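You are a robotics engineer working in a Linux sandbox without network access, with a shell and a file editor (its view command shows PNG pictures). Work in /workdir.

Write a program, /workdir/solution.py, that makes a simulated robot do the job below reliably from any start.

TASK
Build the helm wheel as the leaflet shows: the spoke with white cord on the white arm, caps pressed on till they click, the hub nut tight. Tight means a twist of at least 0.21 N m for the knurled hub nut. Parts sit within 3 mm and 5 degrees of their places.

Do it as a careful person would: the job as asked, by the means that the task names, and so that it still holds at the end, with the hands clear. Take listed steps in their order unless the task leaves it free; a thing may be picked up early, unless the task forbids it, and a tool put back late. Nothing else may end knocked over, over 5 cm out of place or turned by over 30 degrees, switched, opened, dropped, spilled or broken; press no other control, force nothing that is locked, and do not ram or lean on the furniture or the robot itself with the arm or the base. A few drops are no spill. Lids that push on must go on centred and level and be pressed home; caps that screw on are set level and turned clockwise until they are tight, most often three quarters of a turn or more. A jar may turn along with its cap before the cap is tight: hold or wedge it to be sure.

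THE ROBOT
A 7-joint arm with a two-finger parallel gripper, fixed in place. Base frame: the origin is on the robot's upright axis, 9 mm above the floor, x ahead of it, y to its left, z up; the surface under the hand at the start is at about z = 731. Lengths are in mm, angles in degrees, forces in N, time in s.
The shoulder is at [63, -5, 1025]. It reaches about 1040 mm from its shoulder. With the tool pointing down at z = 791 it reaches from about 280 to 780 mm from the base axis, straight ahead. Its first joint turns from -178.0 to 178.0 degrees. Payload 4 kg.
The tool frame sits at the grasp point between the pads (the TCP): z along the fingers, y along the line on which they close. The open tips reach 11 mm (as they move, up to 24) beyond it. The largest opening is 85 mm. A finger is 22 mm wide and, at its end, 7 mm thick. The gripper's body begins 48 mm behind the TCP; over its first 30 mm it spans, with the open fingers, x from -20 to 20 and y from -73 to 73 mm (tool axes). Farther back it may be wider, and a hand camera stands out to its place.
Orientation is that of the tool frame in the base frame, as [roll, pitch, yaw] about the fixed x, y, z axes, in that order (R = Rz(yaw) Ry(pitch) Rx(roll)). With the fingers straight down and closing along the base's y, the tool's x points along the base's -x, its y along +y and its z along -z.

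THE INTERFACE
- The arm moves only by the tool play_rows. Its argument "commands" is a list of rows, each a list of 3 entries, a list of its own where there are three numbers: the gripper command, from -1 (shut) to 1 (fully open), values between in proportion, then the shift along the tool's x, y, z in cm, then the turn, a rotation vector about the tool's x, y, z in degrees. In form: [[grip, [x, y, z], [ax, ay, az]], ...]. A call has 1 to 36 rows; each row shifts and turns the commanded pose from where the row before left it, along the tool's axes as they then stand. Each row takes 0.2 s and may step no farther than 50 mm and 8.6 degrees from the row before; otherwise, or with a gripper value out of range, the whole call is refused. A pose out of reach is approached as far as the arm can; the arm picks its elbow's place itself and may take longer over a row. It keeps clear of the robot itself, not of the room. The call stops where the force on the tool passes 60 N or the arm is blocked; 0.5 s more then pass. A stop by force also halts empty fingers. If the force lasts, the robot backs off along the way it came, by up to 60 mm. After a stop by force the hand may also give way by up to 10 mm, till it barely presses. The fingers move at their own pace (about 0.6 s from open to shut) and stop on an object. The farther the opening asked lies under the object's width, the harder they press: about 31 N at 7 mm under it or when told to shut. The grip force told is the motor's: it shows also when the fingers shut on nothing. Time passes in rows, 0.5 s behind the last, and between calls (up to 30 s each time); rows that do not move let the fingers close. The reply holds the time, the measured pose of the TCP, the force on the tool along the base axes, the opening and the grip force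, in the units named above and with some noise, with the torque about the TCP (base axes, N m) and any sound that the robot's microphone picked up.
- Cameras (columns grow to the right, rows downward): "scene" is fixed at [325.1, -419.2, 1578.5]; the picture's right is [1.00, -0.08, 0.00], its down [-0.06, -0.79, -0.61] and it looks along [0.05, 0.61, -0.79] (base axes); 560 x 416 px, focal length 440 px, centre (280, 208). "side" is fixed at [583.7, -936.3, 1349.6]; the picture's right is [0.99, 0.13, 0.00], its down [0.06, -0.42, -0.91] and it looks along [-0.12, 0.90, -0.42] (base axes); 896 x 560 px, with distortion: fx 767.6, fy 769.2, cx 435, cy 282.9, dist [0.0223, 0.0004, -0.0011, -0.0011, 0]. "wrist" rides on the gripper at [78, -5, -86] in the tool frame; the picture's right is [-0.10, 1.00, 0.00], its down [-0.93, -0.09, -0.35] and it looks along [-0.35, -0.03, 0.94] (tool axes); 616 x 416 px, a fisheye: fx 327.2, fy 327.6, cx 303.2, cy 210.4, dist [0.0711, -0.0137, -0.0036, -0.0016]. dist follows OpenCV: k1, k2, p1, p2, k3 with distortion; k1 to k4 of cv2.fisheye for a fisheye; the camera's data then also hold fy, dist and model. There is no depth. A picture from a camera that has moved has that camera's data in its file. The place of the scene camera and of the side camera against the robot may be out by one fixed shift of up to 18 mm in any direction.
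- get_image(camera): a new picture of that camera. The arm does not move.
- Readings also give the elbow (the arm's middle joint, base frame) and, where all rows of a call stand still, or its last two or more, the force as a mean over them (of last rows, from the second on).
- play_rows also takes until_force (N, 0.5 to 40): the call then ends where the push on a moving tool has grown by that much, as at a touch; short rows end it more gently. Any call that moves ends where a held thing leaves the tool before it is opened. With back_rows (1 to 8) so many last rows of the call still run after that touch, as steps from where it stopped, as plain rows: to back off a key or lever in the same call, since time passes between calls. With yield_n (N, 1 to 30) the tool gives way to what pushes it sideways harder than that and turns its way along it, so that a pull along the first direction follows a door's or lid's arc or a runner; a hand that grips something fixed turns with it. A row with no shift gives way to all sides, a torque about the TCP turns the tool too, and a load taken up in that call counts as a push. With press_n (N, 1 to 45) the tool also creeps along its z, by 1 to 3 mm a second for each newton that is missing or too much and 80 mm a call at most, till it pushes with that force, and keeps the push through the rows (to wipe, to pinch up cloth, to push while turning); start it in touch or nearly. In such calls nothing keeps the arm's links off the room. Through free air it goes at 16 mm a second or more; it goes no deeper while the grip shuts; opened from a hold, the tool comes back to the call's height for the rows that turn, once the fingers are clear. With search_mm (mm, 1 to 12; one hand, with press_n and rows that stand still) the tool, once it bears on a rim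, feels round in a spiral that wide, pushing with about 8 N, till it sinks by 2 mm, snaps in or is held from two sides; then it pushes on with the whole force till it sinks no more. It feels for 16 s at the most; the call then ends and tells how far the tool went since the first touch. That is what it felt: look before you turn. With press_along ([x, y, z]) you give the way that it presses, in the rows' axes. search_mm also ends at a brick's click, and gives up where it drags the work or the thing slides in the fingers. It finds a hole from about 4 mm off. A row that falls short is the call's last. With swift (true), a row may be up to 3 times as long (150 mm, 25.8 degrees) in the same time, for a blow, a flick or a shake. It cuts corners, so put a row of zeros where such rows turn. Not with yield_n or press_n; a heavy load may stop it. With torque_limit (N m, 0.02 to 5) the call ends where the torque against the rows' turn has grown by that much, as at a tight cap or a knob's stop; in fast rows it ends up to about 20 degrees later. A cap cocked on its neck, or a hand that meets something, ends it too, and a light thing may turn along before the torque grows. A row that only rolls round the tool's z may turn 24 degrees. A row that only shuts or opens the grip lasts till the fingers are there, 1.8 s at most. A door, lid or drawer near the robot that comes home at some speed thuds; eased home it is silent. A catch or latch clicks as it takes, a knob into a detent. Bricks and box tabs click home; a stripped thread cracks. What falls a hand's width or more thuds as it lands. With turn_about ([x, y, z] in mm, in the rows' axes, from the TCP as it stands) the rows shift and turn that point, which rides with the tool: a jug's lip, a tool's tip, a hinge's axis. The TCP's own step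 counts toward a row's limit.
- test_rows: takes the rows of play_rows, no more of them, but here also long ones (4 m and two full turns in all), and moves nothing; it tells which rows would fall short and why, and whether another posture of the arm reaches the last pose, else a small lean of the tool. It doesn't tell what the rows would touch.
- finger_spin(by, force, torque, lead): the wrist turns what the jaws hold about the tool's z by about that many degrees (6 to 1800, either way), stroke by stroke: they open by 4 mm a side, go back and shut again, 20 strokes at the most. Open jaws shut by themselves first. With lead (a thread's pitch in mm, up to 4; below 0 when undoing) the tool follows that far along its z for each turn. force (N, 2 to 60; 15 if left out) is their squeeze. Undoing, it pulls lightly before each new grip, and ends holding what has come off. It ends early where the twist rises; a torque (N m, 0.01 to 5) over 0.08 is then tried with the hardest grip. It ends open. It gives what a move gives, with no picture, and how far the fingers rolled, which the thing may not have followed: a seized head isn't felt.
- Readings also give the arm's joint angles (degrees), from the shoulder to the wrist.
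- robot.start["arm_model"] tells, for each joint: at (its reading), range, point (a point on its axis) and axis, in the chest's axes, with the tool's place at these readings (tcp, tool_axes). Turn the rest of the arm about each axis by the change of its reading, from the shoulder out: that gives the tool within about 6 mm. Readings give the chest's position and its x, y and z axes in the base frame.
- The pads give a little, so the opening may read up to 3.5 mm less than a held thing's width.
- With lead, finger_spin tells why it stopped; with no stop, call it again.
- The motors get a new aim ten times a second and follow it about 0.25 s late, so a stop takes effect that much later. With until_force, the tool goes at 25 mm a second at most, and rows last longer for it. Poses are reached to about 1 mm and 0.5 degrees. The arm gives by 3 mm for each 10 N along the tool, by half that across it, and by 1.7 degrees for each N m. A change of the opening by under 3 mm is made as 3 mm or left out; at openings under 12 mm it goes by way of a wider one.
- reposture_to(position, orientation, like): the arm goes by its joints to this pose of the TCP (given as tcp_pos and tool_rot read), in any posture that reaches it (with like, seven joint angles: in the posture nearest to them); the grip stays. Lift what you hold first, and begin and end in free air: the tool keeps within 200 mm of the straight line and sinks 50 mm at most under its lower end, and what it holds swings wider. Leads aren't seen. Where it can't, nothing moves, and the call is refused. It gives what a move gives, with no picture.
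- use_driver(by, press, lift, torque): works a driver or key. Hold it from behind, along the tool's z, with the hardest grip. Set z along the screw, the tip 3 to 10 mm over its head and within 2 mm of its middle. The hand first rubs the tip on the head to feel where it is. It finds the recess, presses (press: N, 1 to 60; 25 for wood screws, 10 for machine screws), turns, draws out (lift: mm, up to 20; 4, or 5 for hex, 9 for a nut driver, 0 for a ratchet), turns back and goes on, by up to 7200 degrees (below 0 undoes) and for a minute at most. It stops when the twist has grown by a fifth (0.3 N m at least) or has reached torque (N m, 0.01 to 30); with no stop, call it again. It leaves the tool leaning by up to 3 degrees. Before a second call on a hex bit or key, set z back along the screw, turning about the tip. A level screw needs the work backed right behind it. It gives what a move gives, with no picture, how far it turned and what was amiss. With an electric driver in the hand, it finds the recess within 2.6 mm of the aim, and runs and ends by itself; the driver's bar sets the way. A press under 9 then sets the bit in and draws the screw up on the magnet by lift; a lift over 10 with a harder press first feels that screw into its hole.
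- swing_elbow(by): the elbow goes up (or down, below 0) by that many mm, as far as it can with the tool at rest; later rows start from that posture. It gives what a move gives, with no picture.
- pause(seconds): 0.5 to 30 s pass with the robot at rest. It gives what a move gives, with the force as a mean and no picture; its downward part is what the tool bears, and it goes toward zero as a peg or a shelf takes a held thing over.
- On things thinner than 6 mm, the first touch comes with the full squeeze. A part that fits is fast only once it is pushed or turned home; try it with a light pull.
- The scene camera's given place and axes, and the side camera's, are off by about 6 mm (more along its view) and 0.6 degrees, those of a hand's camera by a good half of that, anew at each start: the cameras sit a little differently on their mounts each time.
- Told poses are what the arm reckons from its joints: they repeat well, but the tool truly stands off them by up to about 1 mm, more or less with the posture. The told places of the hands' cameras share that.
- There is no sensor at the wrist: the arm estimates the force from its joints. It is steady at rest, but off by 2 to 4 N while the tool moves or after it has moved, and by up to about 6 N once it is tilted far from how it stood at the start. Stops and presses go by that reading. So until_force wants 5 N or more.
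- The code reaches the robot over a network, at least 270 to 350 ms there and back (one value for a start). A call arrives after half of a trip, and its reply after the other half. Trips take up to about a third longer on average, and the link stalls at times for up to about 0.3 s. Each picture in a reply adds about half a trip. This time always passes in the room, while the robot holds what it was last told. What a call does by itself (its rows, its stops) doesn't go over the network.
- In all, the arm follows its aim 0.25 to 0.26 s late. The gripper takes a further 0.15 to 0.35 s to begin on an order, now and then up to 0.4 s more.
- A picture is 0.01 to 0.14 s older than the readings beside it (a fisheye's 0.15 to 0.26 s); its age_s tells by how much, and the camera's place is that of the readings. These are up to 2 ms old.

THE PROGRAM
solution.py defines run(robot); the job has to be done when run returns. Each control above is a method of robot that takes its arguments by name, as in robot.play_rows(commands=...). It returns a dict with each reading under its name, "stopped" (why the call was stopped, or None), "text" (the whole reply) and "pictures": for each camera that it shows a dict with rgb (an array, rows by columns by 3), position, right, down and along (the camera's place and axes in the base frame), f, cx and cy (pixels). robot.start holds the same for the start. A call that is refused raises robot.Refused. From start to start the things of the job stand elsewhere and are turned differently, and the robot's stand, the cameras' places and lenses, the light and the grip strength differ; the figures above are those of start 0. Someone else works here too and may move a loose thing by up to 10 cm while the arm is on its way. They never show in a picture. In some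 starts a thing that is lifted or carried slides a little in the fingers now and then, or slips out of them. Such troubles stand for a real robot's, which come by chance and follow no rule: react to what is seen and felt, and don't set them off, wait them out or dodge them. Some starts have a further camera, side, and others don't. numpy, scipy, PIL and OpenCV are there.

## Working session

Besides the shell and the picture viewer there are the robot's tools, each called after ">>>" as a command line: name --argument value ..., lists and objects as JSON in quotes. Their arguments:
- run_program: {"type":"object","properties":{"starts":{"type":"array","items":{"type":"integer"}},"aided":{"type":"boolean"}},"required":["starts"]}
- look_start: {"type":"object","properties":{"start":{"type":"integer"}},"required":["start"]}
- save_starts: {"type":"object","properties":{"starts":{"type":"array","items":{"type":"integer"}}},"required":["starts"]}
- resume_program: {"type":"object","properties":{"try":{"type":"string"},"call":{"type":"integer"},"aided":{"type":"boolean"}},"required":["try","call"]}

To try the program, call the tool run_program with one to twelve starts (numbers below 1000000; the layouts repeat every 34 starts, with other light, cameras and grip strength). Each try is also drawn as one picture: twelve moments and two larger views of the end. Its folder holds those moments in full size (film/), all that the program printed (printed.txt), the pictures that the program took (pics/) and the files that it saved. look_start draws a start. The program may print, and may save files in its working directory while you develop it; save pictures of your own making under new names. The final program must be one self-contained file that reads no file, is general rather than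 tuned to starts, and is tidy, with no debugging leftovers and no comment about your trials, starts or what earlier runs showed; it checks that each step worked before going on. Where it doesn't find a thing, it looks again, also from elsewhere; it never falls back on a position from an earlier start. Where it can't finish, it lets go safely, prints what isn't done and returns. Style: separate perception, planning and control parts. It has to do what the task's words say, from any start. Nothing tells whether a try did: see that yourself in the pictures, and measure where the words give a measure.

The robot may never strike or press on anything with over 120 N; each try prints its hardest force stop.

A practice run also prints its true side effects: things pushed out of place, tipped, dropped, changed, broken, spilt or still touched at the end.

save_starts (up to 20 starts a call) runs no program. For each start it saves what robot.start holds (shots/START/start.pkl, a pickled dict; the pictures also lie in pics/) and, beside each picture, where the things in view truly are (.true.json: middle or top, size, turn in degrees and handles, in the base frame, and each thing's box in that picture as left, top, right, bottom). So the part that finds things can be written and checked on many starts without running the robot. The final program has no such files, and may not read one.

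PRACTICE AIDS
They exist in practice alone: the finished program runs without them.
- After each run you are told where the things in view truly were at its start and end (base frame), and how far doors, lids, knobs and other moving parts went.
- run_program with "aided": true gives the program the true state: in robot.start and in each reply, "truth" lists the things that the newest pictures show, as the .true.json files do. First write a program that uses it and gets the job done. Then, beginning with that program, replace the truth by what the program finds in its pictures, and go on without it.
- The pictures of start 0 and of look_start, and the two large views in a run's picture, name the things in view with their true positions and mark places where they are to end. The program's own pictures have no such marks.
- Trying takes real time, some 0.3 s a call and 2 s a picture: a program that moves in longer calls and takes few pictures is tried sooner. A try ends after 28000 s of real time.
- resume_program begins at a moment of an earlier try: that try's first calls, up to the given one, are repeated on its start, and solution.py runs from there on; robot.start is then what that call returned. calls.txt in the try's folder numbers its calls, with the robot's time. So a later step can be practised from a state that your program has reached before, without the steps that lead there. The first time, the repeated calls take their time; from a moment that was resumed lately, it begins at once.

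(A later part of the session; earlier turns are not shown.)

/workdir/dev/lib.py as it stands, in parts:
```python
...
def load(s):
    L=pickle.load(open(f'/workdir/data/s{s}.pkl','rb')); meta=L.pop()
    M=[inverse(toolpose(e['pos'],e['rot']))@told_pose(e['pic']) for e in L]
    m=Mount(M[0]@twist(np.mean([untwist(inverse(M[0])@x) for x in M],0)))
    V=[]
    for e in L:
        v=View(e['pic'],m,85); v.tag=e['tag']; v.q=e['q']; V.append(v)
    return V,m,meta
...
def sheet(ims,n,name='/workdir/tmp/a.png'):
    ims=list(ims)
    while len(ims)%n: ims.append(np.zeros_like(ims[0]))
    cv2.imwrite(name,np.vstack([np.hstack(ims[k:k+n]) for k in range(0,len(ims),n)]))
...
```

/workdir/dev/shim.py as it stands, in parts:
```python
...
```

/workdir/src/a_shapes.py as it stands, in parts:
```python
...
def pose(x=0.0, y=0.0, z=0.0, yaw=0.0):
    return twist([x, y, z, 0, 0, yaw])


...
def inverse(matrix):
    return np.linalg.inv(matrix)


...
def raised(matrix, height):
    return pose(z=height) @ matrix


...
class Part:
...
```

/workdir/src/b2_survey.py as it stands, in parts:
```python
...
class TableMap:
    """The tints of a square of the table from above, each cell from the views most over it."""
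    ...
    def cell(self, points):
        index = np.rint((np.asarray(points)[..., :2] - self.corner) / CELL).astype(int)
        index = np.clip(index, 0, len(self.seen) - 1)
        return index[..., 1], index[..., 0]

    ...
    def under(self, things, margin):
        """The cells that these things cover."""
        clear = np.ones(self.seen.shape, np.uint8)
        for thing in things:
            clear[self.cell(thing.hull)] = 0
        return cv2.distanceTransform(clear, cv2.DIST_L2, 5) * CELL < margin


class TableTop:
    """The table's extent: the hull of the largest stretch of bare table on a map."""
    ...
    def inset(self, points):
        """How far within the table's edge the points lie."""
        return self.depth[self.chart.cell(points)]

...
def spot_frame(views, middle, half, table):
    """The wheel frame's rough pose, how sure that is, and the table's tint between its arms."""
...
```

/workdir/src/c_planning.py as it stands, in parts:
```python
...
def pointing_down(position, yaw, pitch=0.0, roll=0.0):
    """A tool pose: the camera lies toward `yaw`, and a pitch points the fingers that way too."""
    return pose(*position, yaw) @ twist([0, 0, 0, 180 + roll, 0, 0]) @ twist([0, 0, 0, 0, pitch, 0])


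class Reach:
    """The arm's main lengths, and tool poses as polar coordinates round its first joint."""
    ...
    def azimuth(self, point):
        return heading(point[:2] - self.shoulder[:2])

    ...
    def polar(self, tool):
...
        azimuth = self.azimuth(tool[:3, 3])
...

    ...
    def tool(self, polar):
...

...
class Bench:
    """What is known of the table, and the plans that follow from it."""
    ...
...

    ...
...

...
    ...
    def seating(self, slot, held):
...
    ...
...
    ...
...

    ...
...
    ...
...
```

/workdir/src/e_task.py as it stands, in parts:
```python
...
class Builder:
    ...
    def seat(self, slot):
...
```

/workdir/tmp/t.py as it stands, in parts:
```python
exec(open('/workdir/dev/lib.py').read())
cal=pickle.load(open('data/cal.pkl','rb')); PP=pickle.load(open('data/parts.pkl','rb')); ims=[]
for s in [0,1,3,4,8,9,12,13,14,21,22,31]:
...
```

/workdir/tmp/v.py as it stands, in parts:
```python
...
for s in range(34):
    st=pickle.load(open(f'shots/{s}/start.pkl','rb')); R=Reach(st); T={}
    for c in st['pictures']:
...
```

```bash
    """The arm's main lengths, and tool poses as polar coordinates round its first joint."""

    def __init__(self, start):
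        model = start["arm_model"]
        points = np.array(model["point"] + [model["tcp"]]) @ start["chest axes"] + start["chest position"]
        self.shoulder = np.r_[points[0, :2], points[1, 2]]
        self.upper, self.fore, self.hand = np.linalg.norm(np.diff(points[1::2], axis=0), axis=1)

    def azimuth(self, point):
        return heading(point[:2] - self.shoulder[:2])

    def radius(self, points):
        return np.linalg.norm(points[..., :2] - self.shoulder[:2], axis=-1)

    def at(self, radius, azimuth, height):
        return np.r_[self.shoulder[:2], height] + radius * direction(azimuth)

    def polar(self, tool):
        """Radius, azimuth, height, the wrist's turn, pitch and roll."""
        azimuth = self.azimuth(tool[:3, 3])
        axes = (inverse(pointing_down((0, 0, 0), azimuth)) @ tool)[:3, :3]
        turn, roll, pitch = Rotation.from_matrix(axes).as_euler("ZXY", degrees=True)
        return np.array([self.radius(tool[:3, 3]), azimuth, tool[2, 3], -turn, pitch, roll])

    def turn(self, tool):
        return abs(self.polar(tool)[3])

    def tool(self, polar):
        return pointing_down(self.at(*polar[:3]), polar[1] + polar[3], *polar[4:])

    def allows(self, tool, spare=0.0):
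        """Whether the arm can take this pose with its elbow up, with `spare` mm of stretch left."""
        span = tool[:3, 3] - self.hand * tool[:3, 2] - self.shoulder
        length = np.linalg.norm(span)
        if not 245 + spare < length < self.upper + self.fore - 12 - spare:
            return False
        along = (self.upper ** 2 - self.fore ** 2 + length ** 2) / (2 * length)
        upward = unit(UP - span * span[2] / length ** 2)
        elbow = along * span / length + np.sqrt(self.upper ** 2 - along ** 2) * upward
        return (span - elbow) @ tool[:3, 2] / self.fore > np.cos(np.radians(113))

    def works_at(self, tool, spare=0.0):
        """Whether the arm can come down to this pose."""
        return self.allows(tool, spare) and self.allows(raised(tool, 50), spare) and self.turn(tool) < 170


class Obstacles:
    """Points that the hand has to keep clear of."""

    def __init__(self, things):
        self.points = np.concatenate([np.zeros((0, 3))] + [thing.hull for thing in things])
        self.margin = np.concatenate([np.zeros(0)] + [
            np.full(len(HULLS[thing.kind]), 6.0 * (thing.kind == "leaflet")) for thing in things])

    def clearance(self, place, boxes):
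        high = self.points[:, 2] > lowest(place, boxes) - 26
        points, margin = apply(inverse(place), self.points[high]), self.margin[high]
        near = ((points > boxes.min((0, 1)) - 26) & (points < boxes.max((0, 1)) + 26)).all(1)
        outside = np.maximum(boxes[:, :1] - points[near], points[near] - boxes[:, 1:]).clip(0)
        return float((np.linalg.norm(outside, axis=-1) - margin[near]).min(initial=20.0))


GRIP_WIDTH = {"spoke": 20.0, "rim": 30.0, "cap": 15.8, "plate": 29.0, "nut": 31.5}
GRIP_SINK = {"spoke": 6.0, "rim": 6.0, "cap": 2.5, "plate": 3.5, "nut": 4.0}    # the tips under the spot
GRIP_SPOTS = {"spoke": [pose(x, 0, 10) for x in (0, -84, -51, 59)],
              "rim": [pose(y=-PIN_CIRCLE) @ pose(yaw=a) @ pose(0, PIN_CIRCLE, 10) for a in (0, -15, 15)],
              "cap": [pose(z=5)], "plate": [pose(z=11)], "nut": [pose(z=7)]}
LEANS = sorted((abs(pitch) + 3 * abs(roll) + 2 * abs(skew), pitch, roll, skew) for pitch, roll, skew
               in product(range(-40, 41, 8), (-14, -7, 0, 7, 14), (-20, -10, 0, 10, 20)))
STEEPEST_LEAN = 56.0        # of the hand with its tips on the table
DETOUR = 70.0               # what it costs to set a part down and take it anew


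@dataclass
class Grasp:
    part: Part
    tool: np.ndarray
    held: np.ndarray        # the part's pose in the tool's axes once the fingers are shut
    width: float
    opening: float
    cost: float = 0.0
    slot: Slot = None       # where the part can go straight away, held like this


def pinch_axes(part):
    """Axes for pinching a part: in the middle of its material, y across it, z downward."""
    wooden = part.kind in WOODEN
    ways = [(1, -1), (1, 1), (2, -1), (2, 1)] if wooden else [(1, -1)]
    for (rank, spot), yaw, (axis, sign) in product(enumerate(GRIP_SPOTS[part.kind]),
                                                   [0] if wooden else range(0, 360, 15), ways):
        place = part.place @ pose(yaw=yaw)
        axes = place @ spot
        across = sign * axes[:3, axis]
        if abs(across[2]) < (0.72 if wooden else 0.13):
            down = unit(across * across[2] - UP)
            axes[:3, :3] = np.c_[np.cross(across, down), across, down]
            yield axes, inverse(axes) @ place, GRIP_WIDTH[part.kind] if axis == 1 else WOOD_THICK, rank


def pinch(part, axes, held, width, lean, table):
    """The grasp in these axes; the shutting fingers turn the part by the roll and the skew."""
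    pitch, roll, skew = lean
    sink, aside = GRIP_SINK[part.kind], np.clip(pitch / 4, -7, 7)
    if part.tipped and part.kind in WOODEN:
        sink = -2.0
    elif part.tipped:
        sink, aside = 5.0, 3.0
    hand = twist([0, 0, 0, 0, pitch, 0]) @ pose(aside)
    reached = -lowest(pointing_down((0, 0, 0), 0) @ hand, hand_boxes(width)[:2])
    hand = hand @ pose(z=(sink - reached) / hand[2, 2])
    tool = axes @ pose(yaw=skew) @ twist([0, 0, 0, roll, 0, 0]) @ hand
    opening = width + 6 + 0.5 * abs(skew) + 0.3 * abs(roll)
    back = max(table + 1.2 - lowest(tool, hand_boxes(opening + 4)), 0) / -tool[2, 2]
    return Grasp(part, tool @ pose(z=-back), pose(z=back) @ inverse(hand) @ held, width, opening, back ** 2)


class Bench:
    """What is known of the table, and the plans that follow from it."""

    def __init__(self, reach):
        self.reach, self.slots, self.loose = reach, leaflet_slots(), []
        self.frame = self.leaflet = self.tint = self.top = None
        self.shunned = []       # tool poses at which a grasp failed

    @property
    def table(self):
        return self.frame[2, 3]

    def seated(self, slot):
        return Part(slot.kind, self.frame @ slot.seat)

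    def wheel(self):
        return [Part("frame", self.frame)] + [self.seated(slot) for slot in self.slots if slot.filled]

    def wheel_shape(self, but=None):
        shape = SHAPES["frame"]
        for slot in self.slots:
            if slot.filled and slot is not but:
                shape = shape.joined(SHAPES[slot.kind], slot.seat)
        return shape

    def obstacles(self, but=None):
        things = self.wheel() + [Part("leaflet", self.leaflet)] + self.loose
        return Obstacles([thing for thing in things if thing.place is not None and thing is not but])

    def missing(self):
        """The kinds of which fewer parts are known than the wheel still needs."""
        return {slot.kind for slot in self.slots
                if sum(slot.takes(other) and not other.filled for other in self.slots)
                > sum(slot.takes(part) for part in self.loose)}

    # ---- what goes where -------------------------------------------------------------

    def lying_within(self, points, margin):
        """The loose parts that, seen from above, come this near to the points."""
        tree = cKDTree(points[:, :2])
        return [part for part in self.loose if tree.query(part.hull[:, :2])[0].min() < margin]

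    def in_the_way(self, slot):
        """The loose parts that lie where this slot's part or the fingers have to go."""
        seated = self.seated(slot)
        fingers = [(x, y * (GRIP_WIDTH[slot.kind] / 2 + 10), 0) for x in (-10, 0, 10) for y in (-1, 1)]
        near = self.lying_within(np.r_[seated.hull, apply(seated.place, fingers)], 6)
        return [part for part in near if part.hull[:, 2].max() > seated.place[2, 3]]

    def has_room(self, frame, margin):
        """Whether the wheel can be finished there: within reach, its handles off the leaflet."""
        empty = [slot for slot in self.slots if not slot.filled]
        tips = [apply(inverse(self.leaflet) @ frame @ slot.seat, (HANDLE[-1][0], 0, 0))
                for slot in empty if slot.kind == "spoke"]
        return (all(y < -2 - margin or abs(x) > SHEET_WIDTH / 2 + 25 + margin for x, y, _ in tips)
                and all(self.reach.allows(pointing_down((frame @ slot.seat)[:3, 3] + height * UP, 0), margin)
                        for slot in empty for height in (25, 80)))

    def swept_by(self, shift):
        wheel = np.concatenate([thing.hull for thing in self.wheel()])
        return self.lying_within(np.concatenate([wheel + share * shift for share in (0.3, 0.6, 1)]), 6)

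    def frame_shift(self):
        """The least shift that gives the wheel room, or None if it has room."""
        if self.has_room(self.frame, 0):
            return None
        options = []
        for way in direction(np.arange(0, 360, 15.0)):
            for length in range(10, 160, 4):
                moved = pose(*length * way) @ self.frame
                if self.top.inset(moved[:3, 3]) > 130 and self.has_room(moved, 7):
                    cost = length + 10 * len(self.swept_by(length * way)) + 30 * (length > 45)
                    options.append((cost, *length * way))
                    break
        return np.array(min(options)[1:]) if options else None

    def seating(self, slot, held):
        """The cost and the pose, in the frame's axes, of seating a part held like this, or None."""
        obstacles, boxes = self.obstacles(), hand_boxes(GRIP_WIDTH[slot.kind] + 7)
        options = []
        for yaw in [0] if slot.kind in WOODEN else range(0, 360, 30):
            tool = self.frame @ slot.seat @ pose(yaw=yaw) @ inverse(held)
            if self.reach.works_at(tool) and obstacles.clearance(tool, boxes) > 0.3:
                inward = tool[:2, 0] @ (self.frame - tool)[:2, 3] / PIN_CIRCLE
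                options.append((self.reach.turn(tool) / 25 + 5 * (1 - inward), yaw))
        return (min(options)[0], slot.seat @ pose(yaw=min(options)[1])) if options else None

    def best_grasp(self, part, slots, leans=LEANS):
        """The best way to take a part, if it can be, straight to one of these slots; or None."""
        obstacles, ways, best = self.obstacles(but=part), list(pinch_axes(part)), None
        for (effort, *lean), (axes, held, width, rank) in product(leans, ways):
            if best and best.cost < effort:
                break
            if part.kind not in WOODEN and (lean[1] or lean[2] and not part.tipped):
                continue
            grasp = pinch(part, axes, held, width, lean, self.table)
            if grasp.cost > 64 or not self.reach.works_at(grasp.tool, 5):
                continue
            room = obstacles.clearance(grasp.tool, hand_boxes(grasp.opening))
            if room < 0.7:
                continue
            failures = sum(np.linalg.norm(untwist(inverse(bad) @ grasp.tool)) < 20 for bad in self.shunned)
            grasp.opening += min(room, 8)
            grasp.cost += (effort + 30 * (rank > 0) + self.reach.turn(grasp.tool) / 40 + 30 / room
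                           + 40 * failures + 20 * (1 - part.score))
            if best is None or grasp.cost < best.cost:
                self.follow_through(grasp, slots, lean)
                best = grasp if best is None or grasp.cost < best.cost else best
        return best

    def follow_through(self, grasp, slots, lean):
        """Adds to a grasp what comes after it: the slot that it suits, or a detour."""
        part, ends = grasp.part, [(DETOUR, None)]
        flat = part.place[2, 2] > 0.999 and part.place[2, 3] < self.table + 1
        if part.tipped and grasp.held[0, 2] > -0.5:
            ends = [(0, None)]
        elif flat and not (part.kind == "nut" and any(lean)):
            seatings = [(self.seating(slot, grasp.held), slot) for slot in slots if slot.takes(part)]
            ends += [(seating[0], slot) for seating, slot in seatings if seating]
        cost, grasp.slot = min(ends, key=lambda end: end[0])
        grasp.cost += cost

    def next_grasp(self, slots):
        """The grasp that does most for these empty slots: a part for one, or what is in the way."""
        blockers = {slot: self.in_the_way(slot) for slot in slots}
        clear = [slot for slot in slots if not blockers[slot]]
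        wanted = [part for part in self.loose if slots[0].takes(part)]
        perched = [part for part in self.loose if part.hull[:, 2].max() > self.table + 3 + max(
            SHAPES[part.kind].top, GRIP_WIDTH[part.kind] * part.tipped)]
        neighbours = [other for part in wanted for other in self.lying_within(part.hull, 18)]
        for parts in (perched, wanted if clear else [], sum(blockers.values(), []), neighbours):
            grasp = self.easiest_of(parts, clear)
            if grasp:
                return grasp
        return None

    def easiest_of(self, parts, slots=()):
        grasps = [self.best_grasp(part, sorted(slots, key=lambda slot: np.linalg.norm(
            (self.seated(slot).place - part.place)[:2, 3]))[:2]) for part in parts]
        return min(filter(None, grasps), key=lambda grasp: grasp.cost, default=None)

    def release_pose(self, load, gap):
        """The tool pose that sets a held part down at the origin, as nearly upright as may be."""
        axis = unit(np.cross(load.place[:3, 2], -UP))
        lean = min(np.degrees(np.arccos(np.clip(-load.place[2, 2], -1, 1))), STEEPEST_LEAN)
        if load.place[2, 2] > 0.7:
            axis = np.array([0, 1.0, 0])
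        if lean * axis[1] < -45:
            lean = 0.0
        tool = pointing_down((0, 0, 0), 0) @ twist([0, 0, 0, *lean * axis])
        body = apply(tool, load.hull)
        return pose(*-body.mean(0)[:2], -min(body[:, 2].min(), lowest(tool, hand_boxes(gap)))) @ tool

    def resting_pose(self, load, now, gap, slots):
        """The tool pose that sets a held part down where it is easy to take again, or None."""
        obstacles, release = self.obstacles(), self.release_pose(load, gap)
        shift = self.frame_shift()
        wheel = np.concatenate([self.seated(slot).hull for slot in self.slots])
        taken = cKDTree(np.r_[obstacles.points, wheel, wheel + (0 if shift is None else shift)][:, :2])
        spots = self.top.spots()
        spots = spots[within(self.reach.radius(spots), 280, 760)
                      & (np.linalg.norm(spots - self.frame[:2, 3], axis=1) > 150)]
        options = []
        for yaw in range(0, 360, 20):
            body = spots[:, None] + apply(pose(yaw=yaw) @ release, load.hull[::7])[:, :2]
            room = np.minimum(taken.query(body, distance_upper_bound=70)[0], 0.6 * self.top.inset(body)).min(1)
            cost = (np.linalg.norm(spots - now[:2, 3], axis=1) + 12000 / room.clip(1, 70)
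                    + abs(wrap(yaw - yaw_of(now))))
            options += [(c, *spot, yaw) for c, spot in zip(cost[room > 10], spots[room > 10])]
        slots, fallback = [slot for slot in slots if slot.takes(load)], None
        for _, x, y, yaw in sorted(options):
            tool = pose(x, y, self.table, yaw) @ release
            if not self.reach.works_at(tool, 10) or obstacles.clearance(tool, hand_boxes(gap + 10)) < 5:
                continue
            part = replace(load, place=tool @ load.place)
            again = self.best_grasp(part, slots, LEANS[:1])
            if -tool[2, 2] < 0.7 or again and (again.cost < DETOUR or not slots):
                return tool
            fallback = tool if fallback is None else fallback
        return fallback

    def poke_pose(self, point, gap):
        """The upright tool pose with the finger tips at a point and the most room, or None."""
        obstacles, azimuth = self.obstacles(), self.reach.azimuth(point)
        tools = [pointing_down(point + fingertip(gap) * UP, azimuth + turn) for turn in (0, 60, -60, 120, -120)]
        return max(tools, key=lambda tool: obstacles.clearance(tool, hand_boxes(gap)[4:]))

    def viewpoints(self, point):
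        """Tool poses from which the hand camera sees the table round a point from nearby."""
        obstacles, radius, azimuth = self.obstacles(), self.reach.radius(point), self.reach.azimuth(point)
        for ahead, aside in ((-110, -70), (-110, 70), (20, 70), (20, -70)):
            distance = np.clip(np.clip(radius, 340, 780) + ahead, 255, 800)
            bearing = azimuth + np.degrees(aside / distance)
            for height in range(125, 330, 25):
                tool = pointing_down(self.reach.at(distance - 0.6 * (height - 125), bearing, self.table + height),
                                     bearing, np.interp(distance, [270, 400], [0, 20]))
                if self.reach.allows(tool) and obstacles.clearance(tool, hand_boxes(85)) > 15:
                    yield tool
                    break

    # ---- ways ------------------------------------------------------------------------

    def route(self, start, goal, gap, load):
        """Tool poses that lead round the arm's base and clear of everything, or None."""
        obstacles = self.obstacles()
        floor = -np.inf if self.frame is None else self.table
        bodies = [(np.eye(4), hand_boxes(gap))]
        if load:
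            bodies.append((load.place, np.array([[HULLS[load.kind].min(0), HULLS[load.kind].max(0)]])))

        def room(tool):
            return min(min(obstacles.clearance(tool @ place, boxes), lowest(tool @ place, boxes) - floor)
                       for place, boxes in bodies)

        end_room = [room(end) - 0.5 for end in (start, goal)]

        def free(tool):
            gone = [np.linalg.norm((tool - end)[:2, 3]) + 100 * abs(tool - end)[:3, :3].max() for end in (start, goal)]
            needed = min(8, *(spare + 0.2 * way for spare, way in zip(end_room, gone)))
            return min(gone) < 1 or (self.reach.allows(tool, -4) and room(tool) >= needed)

        for corners in self.courses(self.reach.polar(start), self.reach.polar(goal), load):
            tools = []
            for tool in self.along(corners):
                if not free(tool):
                    break
                tools.append(tool)
            else:
                return tools
        return None

    def courses(self, start, goal, load):
        """Corners of ways between two polar poses, the short, low and safe ones first."""
        chance, count = np.random.default_rng(0), 1500
        corners = start + np.array([0, 0, 1 / 3, 2 / 3, 1, 1])[:, None] * (goal - start) + np.zeros((count, 1, 1))
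        boldness = chance.random((count, 1, 1)) * (np.arange(count) >= 12)[:, None, None]
        corners[:, 2:4] += boldness * chance.uniform(-1, 1, (count, 2, 6)) * (
            abs(goal - start) / 2 + [260, 25, 0, 50, 0, 0])
        lift = np.r_[0:96:8, chance.choice([0, 0, 0, 10, 10, 25, 50, 100, 200], count - 12)]
        corners[:, 1:5, 2] = np.maximum(corners[:, 1:5, 2], min(start[2], goal[2]) + lift[:, None])
        corners[:, 2:4, 3] = corners[:, 2:4, 3].clip(-170, 170)
        steps = np.concatenate([np.linspace(corners[:, k], corners[:, k + 1], 10) for k in (1, 2, 3)])
        points = self.reach.shoulder + steps[..., :1] * direction(steps[..., 1])
        length = np.linalg.norm(np.diff(points, axis=0), axis=-1) + abs(np.diff(steps[..., 3], axis=0))
        cost = (length * (1 + (self.hazard(points[1:], load) if load else 0))).sum(0) + lift * (15 if load else 2)
        return corners[np.argsort(cost + 30 * boldness.ravel())]

    def hazard(self, points, load):
        """How badly a part would land if it fell at these points."""
        spread = 45 if load.kind in WOODEN else 25
        wheel = (140 + spread - np.linalg.norm(points[..., :2] - self.frame[:2, 3], axis=-1)) / spread
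        others = 1 - cKDTree(self.obstacles().points[:, :2]).query(points[..., :2])[0] / spread
        edge = 1 - self.top.inset(points) / 70
        return 6 * wheel.clip(0, 1) + 2 * others.clip(0, 1) + 12 * edge.clip(0, 1)

    def along(self, corners):
        """The tool poses, one a row, along the legs between polar corners."""
        for start, goal in zip(corners, corners[1:]):
            change = abs(goal - start)
            length = np.linalg.norm([change[0], np.radians(change[1]) * max(start[0], goal[0]), change[2]])
            count = int(np.ceil(max(length / 20, (change[1] + change[3:].sum()) / 5) - 1e-6))
            for polar in np.linspace(start, goal, count + 1)[1:]:
                yield self.reach.tool(polar)
            if count:
                yield self.reach.tool(goal)
E
cat > src/d_control.py <<'E'


# ======================================================================================
# Control
# ======================================================================================

class Setback(Exception):
    """A step went wrong in a way that another attempt may mend."""


class Arm:
    """Moves the tool to poses in the base frame and takes pictures with the hand camera."""

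    def __init__(self, robot):
        self.robot, self.reading = robot, robot.start
        self.aim, self.opening = self.tool, self.gap
        self.mount, self.clicks = None, 0

    @property
    def tool(self):
        out = pose(*self.reading["tcp_pos"])
        out[:3, :3] = Rotation.from_euler("xyz", self.reading["tool_rot"], degrees=True).as_matrix()
        return out

    @property
    def gap(self):
        return self.reading["finger_gap"]

    def call(self, name, **arguments):
        try:
            self.reading = getattr(self.robot, name)(**arguments)
        except self.robot.Refused as refusal:
            self.aim = self.tool
            raise Setback(f"{name} was refused: {refusal}") from None
        self.clicks += any(sound in self.reading["text"] for sound in ("snap", "click"))
        return self.reading

    def play(self, poses, **options):
        """Goes through the poses, one a row; returns why it was stopped, or None."""
        grip = float(np.clip(self.opening / 42.5 - 1, -1, 1))
        for first in range(0, len(poses), 36):
            rows = []
            for goal in poses[first:first + 36]:
                step = untwist(inverse(self.aim) @ goal).round(1)
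                self.aim = self.aim @ twist(step)
                rows.append([grip, (step[:3] / 10).tolist(), step[3:].tolist()])
            stopped = self.call("play_rows", commands=rows, **options)["stopped"]
            if stopped:
                self.aim = self.tool
                return stopped
        return None

    def line(self, goal, step):
        whole = untwist(inverse(self.aim) @ goal)
        count = int(max(np.linalg.norm(whole[:3]) / step, np.linalg.norm(whole[3:]) / 6)) + 1
        return [self.aim @ twist(whole * k / count) for k in range(1, count + 1)]

    def follow(self, poses):
        """A move through free air."""
        stopped = self.play(poses)
        miss = untwist(inverse(self.aim) @ self.tool)
        if stopped or np.linalg.norm(miss[:3]) > 8 or np.linalg.norm(miss[3:]) > 3:
            self.take_stock()
            raise Setback(stopped or "the arm fell short")

    def move(self, goal, step=15.0):
        self.follow(self.line(goal, step))

    def move_exactly(self, goal):
        """A move that also takes out what the joints' friction leaves over."""
        self.move(goal)
        for _ in range(3):
            self.rest()
            miss = (goal - self.tool)[:2, 3]
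            if np.linalg.norm(miss) < 0.35:
                break
            self.move(pose(*miss) @ self.aim)

    def feel_to(self, goal, force=8.0, step=5.0):
        """Moves gently toward a pose; tells whether it touched something on the way."""
        return self.play(self.line(goal, step), until_force=force) is not None

    def feel_for_hole(self):
        """Feels round in a spiral till the held part sinks, then eases off."""
        self.play([self.aim] * 3, press_n=10, search_mm=4, press_along=(-self.aim[2, :3]).tolist())
        found = self.tool
        self.take_stock()
        return found

    def spin(self, torque):
        """Screws on what lies between the fingers; tells whether it came to a stop."""
        reading = self.call("finger_spin", by=1800, force=15, torque=torque, lead=THREAD_PITCH)
        self.take_stock()
        self.opening = self.gap
        return reading

    def raise_elbow(self):
        if abs(self.reading["joint angles"][2]) > 35:
            self.call("swing_elbow", by=300)

    def grip(self, opening):
        self.opening = opening
        self.play([self.aim])

    def rest(self):
        self.call("pause", seconds=0.5)

    def take_stock(self):
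        self.rest()
        self.aim = self.tool

    def look(self):
        self.rest()
        picture = self.robot.get_image(camera="wrist")["pictures"]["wrist"]
        if self.mount is None:
            self.mount = Mount(inverse(self.tool) @ told_pose(picture))
        return View(picture, self.mount, self.gap)
E
cat > src/e_task.py <<'E'


# ======================================================================================
# The job
# ======================================================================================

NOMINAL_TABLE = 735.0
SURVEY_HEIGHT = 320.0
NUT_TORQUE = 0.3
THREAD_PITCH = 1.75


class Builder:
    def __init__(self, robot):
        self.robot, self.arm, self.reach = robot, Arm(robot), Reach(robot.start)
        self.bench = Bench(self.reach)
        self.load = None        # the part in the fingers, with its pose in the tool's axes

    # ---- getting about ---------------------------------------------------------------

    def travel(self, goal, opening=None):
        if opening is not None and not self.load:
            self.arm.opening = opening
        tools = self.bench.route(self.arm.aim, goal, max(self.arm.gap, self.arm.opening), self.load)
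        if tools is None:
            raise Setback("no free way leads there")
        self.arm.follow(tools)
        self.arm.raise_elbow()

    def overview(self, radius, azimuth, table):
        """A picture from high over the table."""
        pitch = np.interp(radius, [400, 640], [15, 22])
        self.travel(pointing_down(self.reach.at(radius, azimuth, table + SURVEY_HEIGHT), azimuth, pitch), 85)
        return self.arm.look()

    def overview_of(self, point, table):
        radius = np.clip(self.reach.radius(point) - 50, 350, 640)
        return self.overview(radius, self.reach.azimuth(point), table)

    def close_views(self, point):
        views = []
        for tool in self.bench.viewpoints(point):
            self.travel(tool, 85)
            views.append(self.arm.look())
        return views

    # ---- finding things --------------------------------------------------------------

    def find_frame(self):
        start = self.robot.start
        hints = [spot_frame([View(picture)], start["tcp_pos"], 700, NOMINAL_TABLE)[:2]
                 for picture in start["pictures"].values()]
        spots = [place[:3, 3] for place, _ in sorted(hints, key=lambda hint: -hint[1])]
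        spots += [self.reach.at(radius, azimuth, 0) for radius in (420, 640)
                  for azimuth in (0, 30, -30, 60, -60, 90, -90)]
        self.arm.move(raised(self.arm.aim, max(NOMINAL_TABLE + SURVEY_HEIGHT - self.arm.aim[2, 3], 0)))
        for spot in spots:
            for _ in range(2):
                view = self.overview_of(spot, NOMINAL_TABLE)
                guess, score, _ = spot_frame([view], spot, 350, NOMINAL_TABLE)
                fit = fit_shape(SHAPES["frame"], guess, [view], (15, 15, 30, 0, 0, 4), (6, 6, 25, 0, 0, 0))
                if fit.quality > 0.55 and fit.count > 400:
                    return fit.place
                if score < 0.4:
                    break
                spot = guess[:3, 3]
        raise Setback("the wheel frame was not found")

    def calibrate_on(self, frame):
        """Looks at the frame from all round, which tells its pose and the camera's true mount."""
        azimuth, views, sightings = self.reach.azimuth(frame[:3, 3]), [], []
        for ahead, aside, height, turn, pitch, roll in (
                (0, 0, 170, 0, 0, 0), (0, -40, 110, 90, 0, 0), (20, 0, 110, 150, 0, 0),
                (30, 0, 120, 0, 22, 0), (-40, 30, 130, 0, 0, 20), (-40, -30, 130, 0, 0, -20),
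                (0, 30, 110, -100, 0, 0)):
            position = apply(pose(*frame[:3, 3], azimuth), (ahead, aside, height))
            tool = pointing_down(position, azimuth + turn, pitch, roll)
            if not self.reach.allows(tool):
                continue
            self.travel(tool)
            view, leeway = self.arm.look(), (9, 9, 9, 2, 2, 3)
            fit = fit_shape(SHAPES["frame"], frame, [view], leeway, (9, 9, 6, 0, 0, 0))
            fit = fit_shape(SHAPES["frame"], fit.place, [view], leeway)
            if fit.quality < 0.55:
                raise Setback("the wheel frame has moved")
            views.append(view)
            sightings.append(inverse(view.camera) @ fit.place)
            frame = calibrate(self.arm.mount, views, sightings, frame)
        white, _, self.bench.tint = spot_frame(views, frame[:3, 3], 150, frame[2, 3])
        self.bench.frame = frame @ pose(yaw=60 * round((yaw_of(white) - yaw_of(frame)) / 60))

    def survey(self):
        """Looks over the whole table for the leaflet and the loose parts."""
        bench, middle = self.bench, self.bench.frame[:3, 3]
        azimuth = self.reach.azimuth(middle)
        self.overview_of(middle, bench.table)
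        stations = [(400, turn) for turn in range(-70, 71, 28)] + [(640, turn) for turn in range(66, -67, -22)]
        views = [self.overview(radius, azimuth + turn, bench.table) for radius, turn in stations]
        if bench.leaflet is None:
            chart = TableMap(views, middle, 560, bench.table + 3)
            bench.leaflet = spot_leaflet(views, chart, bench.table, bench.tint).place
        chart = TableMap(views, middle, 800, bench.table + 11, bench.leaflet)
        if bench.top is None:
            bench.top = TableTop(chart, bench.tint)
        self.take_inventory(views, chart, bench.loose, close=False)

    def look_around(self, point):
        """Looks afresh at what lies round a point."""
        bench, views = self.bench, self.close_views(point)
        if np.linalg.norm(point[:2] - bench.frame[:2, 3]) < 230:
            self.find_wheel(views)
        near = [part for part in bench.loose if np.linalg.norm(part.place[:2, 3] - point[:2]) < 150]
        self.take_inventory(views, TableMap(views, point, 250, bench.table + 11, bench.leaflet), near, close=True)

    def take_inventory(self, views, chart, doubtful, close):
        """Finds the doubtful parts anew, and those that are missing."""
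        bench = self.bench
        bench.loose = [part for part in bench.loose if part not in doubtful]
        free = (bench.top.inset(chart.points) > 0) & ~chart.under(bench.wheel() + bench.loose, 7)
        bench.loose += spot_parts(views, chart, bench.table, bench.tint, free, SHAPES, close)

    def fit_wheel(self, views, screens=()):
        """The wheel as these views show it; the pose that is kept follows it as it creeps."""
        bench = self.bench
        fit = fit_shape(bench.wheel_shape(), bench.frame, views, (1.5, 1.5, 1, 0.1, 0.1, 0.7),
                        (2.5, 2.5, 0, 0, 0, 1.2), screens)
        if fit.quality < 0.5:
            return None
        x, y, _, _, _, yaw = untwist(inverse(bench.frame) @ fit.place) * min(fit.count / 2000, 1)
        bench.frame = bench.frame @ pose(x, y, 0, yaw)
        return fit.place

    def find_wheel(self, views):
        """Finds the wheel again after it may have been moved."""
        bench = self.bench
        if self.fit_wheel(views) is not None:
            return
        views = views + [self.overview_of(bench.frame[:3, 3], bench.table)]
        guess = spot_frame(views, bench.frame[:3, 3], 300, bench.table)[0]
        if not bench.slots[0].filled:
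            turn = 0
        else:
            turn = 60 * round((yaw_of(bench.frame) - yaw_of(guess)) / 60)
        fit = fit_shape(bench.wheel_shape(), guess @ pose(yaw=turn), views, (9, 9, 0, 0, 0, 4), (8, 8, 0, 0, 0, 4))
        if fit.quality < 0.5:
            raise Setback("the wheel was not found")
        bench.frame = fit.place

    def sits_on(self, slot, views):
        """Whether the views show a part in its place in this slot."""
        bench, seated = self.bench, self.bench.seated(slot)
        wooden = slot.kind in WOODEN
        fit = fit_shape(SHAPES[slot.kind], seated.place, views, (1, 1, 4, 2 * wooden, 2 * wooden, 0.5 * wooden),
                        (0, 0, 4, 0, 0, 0), [(bench.wheel_shape(but=slot), bench.frame)])
        return fit.quality > 0.45 and abs(Part(slot.kind, fit.place).hull - seated.hull).max() < 4

    # ---- handling --------------------------------------------------------------------

    def pick(self, grasp):
        arm, bench, part = self.arm, self.bench, grasp.part
        self.travel(grasp.tool @ pose(z=-45), grasp.opening)
        screens = [(bench.wheel_shape(), bench.frame)]
        fit = settle(part.kind, part.place, [arm.look()], screens=screens)
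        if fit.quality < 0.5:
            raise Setback(f"the {part.kind} is no longer there")
        tool, part.place = fit.place @ inverse(part.place) @ grasp.tool, fit.place
        arm.move(tool @ pose(z=-28))
        bench.shunned.append(tool)
        if arm.feel_to(tool) and (inverse(tool) @ arm.tool)[2, 3] < -2:
            raise Setback("the fingers met something")
        arm.grip(0)
        if abs(arm.gap - grasp.width) > 3:
            raise Setback(f"the fingers missed the {part.kind}")
        bench.shunned.pop()
        bench.loose.remove(part)
        x, _, z = (inverse(arm.tool) @ tool)[:3, 3]
        self.load = replace(part, place=pose(x, 0, z) @ grasp.held)
        arm.move(raised(arm.aim, 30))

    def let_go(self):
        """Opens the fingers, the lower one staying where it is, and draws them back."""
        arm = self.arm
        slope = arm.aim[2, 1]
        arm.opening = arm.gap + 7
        arm.play([arm.aim, arm.aim @ pose(y=3.5 * np.sign(slope) * (abs(slope) > 0.5))])
        arm.grip(arm.opening)
        self.load = None
        arm.move(arm.aim @ pose(z=-15), step=4)
        arm.move(raised(arm.aim @ pose(z=-10), 25))

    def set_down(self, slots=()):
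        arm, bench, load = self.arm, self.bench, self.load
        tool = bench.resting_pose(load, arm.aim, arm.gap, slots)
        if tool is None:
            raise Setback("there is no room on the table")
        self.travel(raised(tool, 30))
        arm.feel_to(raised(tool, -1), step=3)
        self.let_go()
        self.look_around((tool @ load.place)[:3, 3])

    def seat(self, slot):
        """Puts the held part on its pins."""
        arm, bench, load = self.arm, self.bench, self.load
        seating = bench.seating(slot, load.place)
        if seating is None:
            raise Setback(f"the {slot.name} cannot be reached with this grip")
        seat, rise = seating[1], slot.entry - slot.seat[2, 3]
        allowed = {"cap": 3.5, "nut": rise - 1.2}.get(slot.kind, 2.0)
        self.travel(raised(bench.frame @ seat @ inverse(load.place), rise + 10))
        for attempt in range(3):
            view = arm.look()
            held = fit_held(load.kind, view.tool @ load.place, view).place
            frame = self.fit_wheel([view], [(SHAPES[load.kind], held)])
            if frame is None:
                raise Setback("the wheel has moved")
            goal = frame @ seat @ inverse(held) @ view.tool
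            goal[2, 3] += bench.table - frame[2, 3]
            arm.move_exactly(raised(goal, rise + 4))
            arm.feel_to(raised(arm.aim, -rise - 8), force=10, step=2.5)
            reached = arm.tool
            if arm.gap < 5:
                raise Setback(f"the {load.kind} slipped out")
            if attempt and (reached - goal)[2, 3] > allowed:
                reached = arm.feel_for_hole()
            print_debug("height", (reached - goal)[:3, 3])
            if (reached - goal)[2, 3] < allowed:
                slot.filled = True
                self.let_go()
                self.sits_on(slot, [arm.look()])
                return
            arm.move(raised(arm.aim, (goal - arm.aim)[2, 3] + rise + 10))
            arm.take_stock()
        raise Setback(f"the {slot.name} does not go on")

    def press_cap(self, slot):
        """Presses a cap home with the shut finger tips."""
        arm, bench, clicks = self.arm, self.bench, self.arm.clicks
        tool = bench.poke_pose(apply(bench.seated(slot).place, SHAPES["cap"].top * UP), 0)
        self.travel(raised(tool, 25), 0)
        arm.grip(0)
        arm.move_exactly(raised(tool, 6))
        arm.feel_to(raised(tool, -25), force=40, step=1.5)
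        arm.move(raised(tool, 30))
        slot.fastened = arm.clicks > clicks
        self.sits_on(slot, [arm.look()])
        if not slot.fastened:
            slot.fastened = True
            print_debug("NO CLICK")

    def tighten_nut(self, slot):
        arm = self.arm
        for _ in range(8):
            reading = arm.spin(NUT_TORQUE)
            print_debug(reading["text"], {k: v for k, v in reading.items() if k not in ("truth", "text")})
            arm.look()
            if reading["stopped"]:
                break
        slot.fastened = True

    def shift_frame(self, shift):
        """Slides the wheel over the table by its stud."""
        arm, bench = self.arm, self.bench
        tool = bench.poke_pose(apply(bench.frame, 30 * UP), 12)
        self.travel(raised(tool, 45), 30)
        if self.fit_wheel([arm.look()]) is None or arm.feel_to(tool):
            raise Setback("the wheel has moved")
        arm.grip(0)
        blocked = arm.feel_to(pose(*shift) @ tool, force=25, step=3)
        bench.frame = pose(*(arm.tool - tool)[:2, 3]) @ bench.frame
        arm.grip(30)
        arm.move(raised(arm.aim, 45))
        self.look_around(bench.frame[:3, 3])
        if blocked:
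            raise Setback("the wheel does not slide")

    # ---- the steps -------------------------------------------------------------------

    def advance(self, step):
        """Does the next thing that a step of the leaflet needs."""
        bench = self.bench
        empty = [slot for slot in step if not slot.filled]
        unfastened = [slot for slot in step if slot.filled and not slot.done]
        if unfastened:
            return self.press_cap(unfastened[0])
        shift = bench.frame_shift()
        if shift is not None and not bench.swept_by(shift):
            return self.shift_frame(shift)
        grasp = bench.next_grasp(empty) if shift is None else bench.easiest_of(bench.swept_by(shift))
        if grasp is None:
            self.surveys += 1
            if self.surveys > 2:
                raise RuntimeError("lost part")
            return self.survey()
        self.pick(grasp)
        if grasp.slot is None:
            return self.set_down(empty)
        clicks = self.arm.clicks
        if grasp.slot.kind == "nut":
            let_go, self.let_go = self.let_go, lambda: (self.tighten_nut(grasp.slot), let_go())
        self.seat(grasp.slot)
        grasp.slot.fastened |= self.arm.clicks > clicks

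    def recover(self, step):
        """After a setback: frees the hand and looks afresh at where it happened."""
        arm, spot = self.arm, self.arm.tool[:3, 3]
        if self.load and arm.gap > 5:
            arm.move(raised(arm.aim, 25))
            self.set_down([slot for slot in step if not slot.filled])
        elif arm.gap > 5:
            self.let_go()
        else:
            self.load = None
            arm.look()
            arm.move(raised(arm.aim, 40))
        self.look_around(spot)

    def build(self):
        self.surveys = 0
        for _ in range(3):
            try:
                self.calibrate_on(self.find_frame())
                break
            except Setback as setback:
                print(setback)
        self.survey()
        for _, step in groupby(self.bench.slots, key=lambda slot: (slot.kind, slot.king)):
            step = list(step)
            for _ in range(8 + 4 * len(step)):
                if all(slot.done for slot in step):
                    break
                try:
                    self.advance(step)
                except Setback as setback:
                    print(f"{step[0].kind}: {setback}")
                    self.recover(step)
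        self.look_around(self.bench.frame[:3, 3])


def run(robot):
    Builder(robot).build()
E
python3 - <<'E'
exec(open('/workdir/dev/sub.py').read())
f='/workdir/dev/shim.py'
sub(f,"def print(*a): _log('PRINT', *a); _bi.print(*[str(x)[:110] for x in a])","def print(*a): _log('PRINT', *a); _bi.print(*[str(x).replace('stopped in row ','')[:48] for x in a])\ndef print_debug(*a): _log('   DBG', *a)")
sub(f,"def _view_init(s, *a, **k): _vi(s, *a, **k); s.n = _N['pic']","def _view_init(s, *a, **k): _vi(s, *a, **k); s.n = _N['pic']; _rec.append(dict(tag='view', pic=s.n, gap=s.gap))")
sub(f,"    nm = lambda x: next((k for k, v in SHAPES.items() if v is x), 'wheel')\n","    if _inside: return f\n    return _note(f, t, shape, guess, views, leeway, search, screens)\n_inside = []; _st = settle\ndef settle(kind, guess, views, search=4.0, screens=()):\n    t = _time.time(); _inside.append(1); f = _st(kind, guess, views, search, screens); _inside.pop()\n    return _note(f, t, SHAPES[kind], guess, views, None, search, screens) if len(views) == 1 else f\ndef _note(f, t, shape, guess, views, leeway, search, screens):\n    nm = lambda x: next((k for k, v in SHAPES.items() if v is x), 'wheel')\n")
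sub(f,"'grasp(%s sq=%d cost=%.0f open=%.0f polar=%s)' % (_desc(x.part), x.square,","'grasp(%s -> %s cost=%.0f open=%.0f polar=%s)' % (_desc(x.part), _desc(x.slot),")
sub(f,"(x.kind, '*' * (x.cord > .4),","(x.kind, '*' * x.king + ('!%.0f' % np.degrees(np.arccos(x.place[2, 2].clip(-1, 1))) if x.place[2, 2] < .999 else ''),")
sub(f,"if name in ('survey', 'look_around', 'fill'):","if name in ('survey', 'look_around', 'advance', 'recover'):")
sub(f,"('travel', 'overview', 'overview_of', 'wheel_shape', 'fit_wheel')","('travel', 'overview', 'overview_of', 'fit_wheel', 'close_views', 'take_inventory')")
sub(f,"        if name == 'calibrate_on':","        if name == 'sits_on': _log('   ->', r)\n        if name == 'calibrate_on':")
sub('/workdir/dev/lib.py',"leaflet_steps","leaflet_slots")
E
./build.sh dev
```

```text
1747 solution.py
```

```bash
cd /workdir && cat > dev/t_plan.py <<'E'
exec(open('/workdir/dev/lib.py').read())
import os
cal=pickle.load(open('data/cal.pkl','rb')); PP=pickle.load(open('data/parts.pkl','rb')); ims=[]
for s in [int(a) for a in sys.argv[1:]] or [0,1,3,4,8,9,12,13,14,21,22,31]:
    V,m,meta=load(s); m.true,T=cal[s]; V=V[:11]
    F,sc,tt=spot_frame(V,T[:3,3],160,T[2,3]); L,parts=PP[s]
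    chart=TableMap(V,T[:3,3],780,T[2,3]+11,L)
    b=Bench(Reach(pickle.load(open(f'shots/{s}/start.pkl','rb')))); b.frame=T; b.leaflet=L; b.tint=tt; b.top=TableTop(chart,tt)
    b.loose=[Part(k,p,.8) for k,p in parts if b.top.inset(p[:3,3])>0]; [p for p in b.loose if p.kind=='spoke'][s%6].king=True
    im=np.dstack([(b.top.depth>0)*200+55]*3).astype(np.uint8)
    for p in b.loose+b.wheel()+[Part('leaflet',L)]: im[chart.under([p],4)]=(90,90,90)
    now=pointing_down(T[:3,3]+[0,0,300],b.reach.azimuth(T[:3,3])); out=[]; t0=time.time(); tmax=0
    def go(goal,gap,load):
        global now
        r=b.route(now,goal,gap,load)
        if r is None: out.append('NOROUTE')
        elif load:
            c=np.array([chart.cell(t[:3,3])[::-1] for t in [now]+r]).astype(np.int32); cv2.polylines(im,[c],False,{'spoke':(0,0,255),'rim':(255,0,0)}.get(load.kind,(0,160,0)),2)
            h=max(t[2,3] for t in r)-max(now[2,3],goal[2,3])
            if h>1: out.append('+%d'%h)
        now=goal
    for _,step in groupby(b.slots,key=lambda x:(x.kind,x.king)):
        step=list(step)
        for it in range(20):
            empty=[x for x in step if not x.filled]
            if not empty: break
            t1=time.time(); sh=b.frame_shift()
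            if sh is not None and not b.swept_by(sh): b.frame=pose(*sh)@b.frame; out.append('SHIFT%d'%np.linalg.norm(sh)); continue
            g=b.next_grasp(empty) if sh is None else b.easiest_of(b.swept_by(sh))
            if g is None: out.append('NOGRASP '+empty[0].name); break
            go(g.tool@pose(z=-45),g.opening,None); now=raised(g.tool,30); b.loose.remove(g.part); ld=replace(g.part,place=g.held)
            pl=b.reach.polar(g.tool); out.append('%s%d'%(g.part.kind[0],g.cost)+('(p%d r%d)'%(pl[4],pl[5]) if abs(pl[4:]).max()>1 else ''))
            if g.slot:
                go(raised(b.frame@b.seating(g.slot,g.held)[1]@inverse(g.held),g.slot.entry-g.slot.seat[2,3]+10),g.width,ld); g.slot.filled=True
            else:
                t=b.resting_pose(ld,now,g.width,empty)
                if t is None: out.append('NOROOM'); break
                out.append('DOWN'); go(raised(t,30),g.width,ld); b.loose.append(replace(ld,place=t@ld.place))
            now=raised(now,10); tmax=max(tmax,time.time()-t1)
    print(s,'%.0fs max %.0f'%(time.time()-t0,tmax),' '.join(out),flush=True)
    im=cv2.resize(im[60:-60,60:-60],None,fx=.6,fy=.6,interpolation=cv2.INTER_AREA); cv2.putText(im,str(s),(5,18),0,.6,(0,0,255),2); ims.append(im)
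sheet(ims,4)
E
python3 dev/t_plan.py
```

```text
0 19s max 2 SHIFT14 s10 +39 s8 s8 s12 s20(p7 r0) s84(p23 r13) r12 r13 r14 r16 +7 r14 +7 r36(p7 r0) +7 c6 c6 c9 c11 c9 c11 p10 n85(p8 r0) DOWN n10
1 17s max 3 r77 DOWN s13 s7 s9 s12 s15 c76 DOWN s29(p-15 r0) +39 r13 +7 r13 r14 r14 +7 r14 +7 r37(p24 r0) +7 c6 c8 c7 c10 c9 c14 p11 n11
3 22s max 3 s76 DOWN SHIFT34 s10 s8 s9 s11 s14 s31(p16 r0) r11 r12 r14 +7 r15 r14 +22 r77(p31 r0) +7 c5 c8 c10 c7 c10 c12 p18(p8 r0) n11
4 22s max 3 s76 DOWN SHIFT30 s11 s6 s9 s12 s12 s107(p31 r0) DOWN s19 r11 r13 r13 +7 r15 r14 +7 r23(p8 r0) +7 c5 c7 c8 c10 c10 c12 p10 n10
8 17s max 3 s12 s8 s12 s13 c75 DOWN s8 s76 DOWN s13 r12 r13 r14 +7 r13 +7 r19(p8 r0) +7 r41(p0 r-7) c6 c6 c8 c11 c9 c19(p8 r0) p42(p31 r0) n10
9 16s max 3 SHIFT34 s13 +14 s10 s13 s14 s31(p0 r-7) s43(p-8 r-7) r11 +7 r13 r14 r12 +7 r14 +7 r15 +7 c7 c6 c9 c8 c10 c11 p11 n11
12 20s max 4 s78 DOWN s10 s10 s10 s11 s13 s14 r11 r13 +7 r14 +7 r13 +7 r15 +7 r22(p8 r0) +7 c6 c8 c7 c11 c9 c11 p18(p8 r0) n10
13 17s max 2 s9 s8 s13 s14 s45 r76 DOWN s51(p32 r0) r11 r12 +7 r14 +7 r13 +8 r14 +7 r56(p40 r0) +7 c5 c7 c8 c10 c10 c20(p8 r0) p10 n10
14 18s max 2 s9 s11 s12 s12 s21(p8 r0) s64(p0 r14) r11 r15 +7 r13 +7 r14 +7 r52(p40 r0) +7 r103(p40 r0) +7 c6 c7 c8 c10 c10 c38(p24 r0) p10 n83(p8 r0) DOWN n10
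21 19s max 3 SHIFT42 s25(p-15 r0) s12 s9 +14 s14 s72(p15 r13) s189(p23 r13) DOWN s18 r12 r14 r12 +7 r16 r16 +7 r21(p8 r0) +7 c5 c7 c8 c9 c10 c12 p26(p15 r0) n10
22 14s max 3 s9 s11 s11 s16 s16 s22(p-8 r0) r11 r12 r13 +7 r15 +7 r14 +23 r15 +7 c6 c8 c7 c10 c9 c14 p35(p24 r0) n11
31 13s max 3 s9 s6 s12 s11 +39 s14 s27(p-8 r0) r14 +7 r14 r15 r14 +7 r12 +7 r21(p7 r0) +7 c8 c5 c10 c7 c10 c12 p18(p8 r0) n10
```

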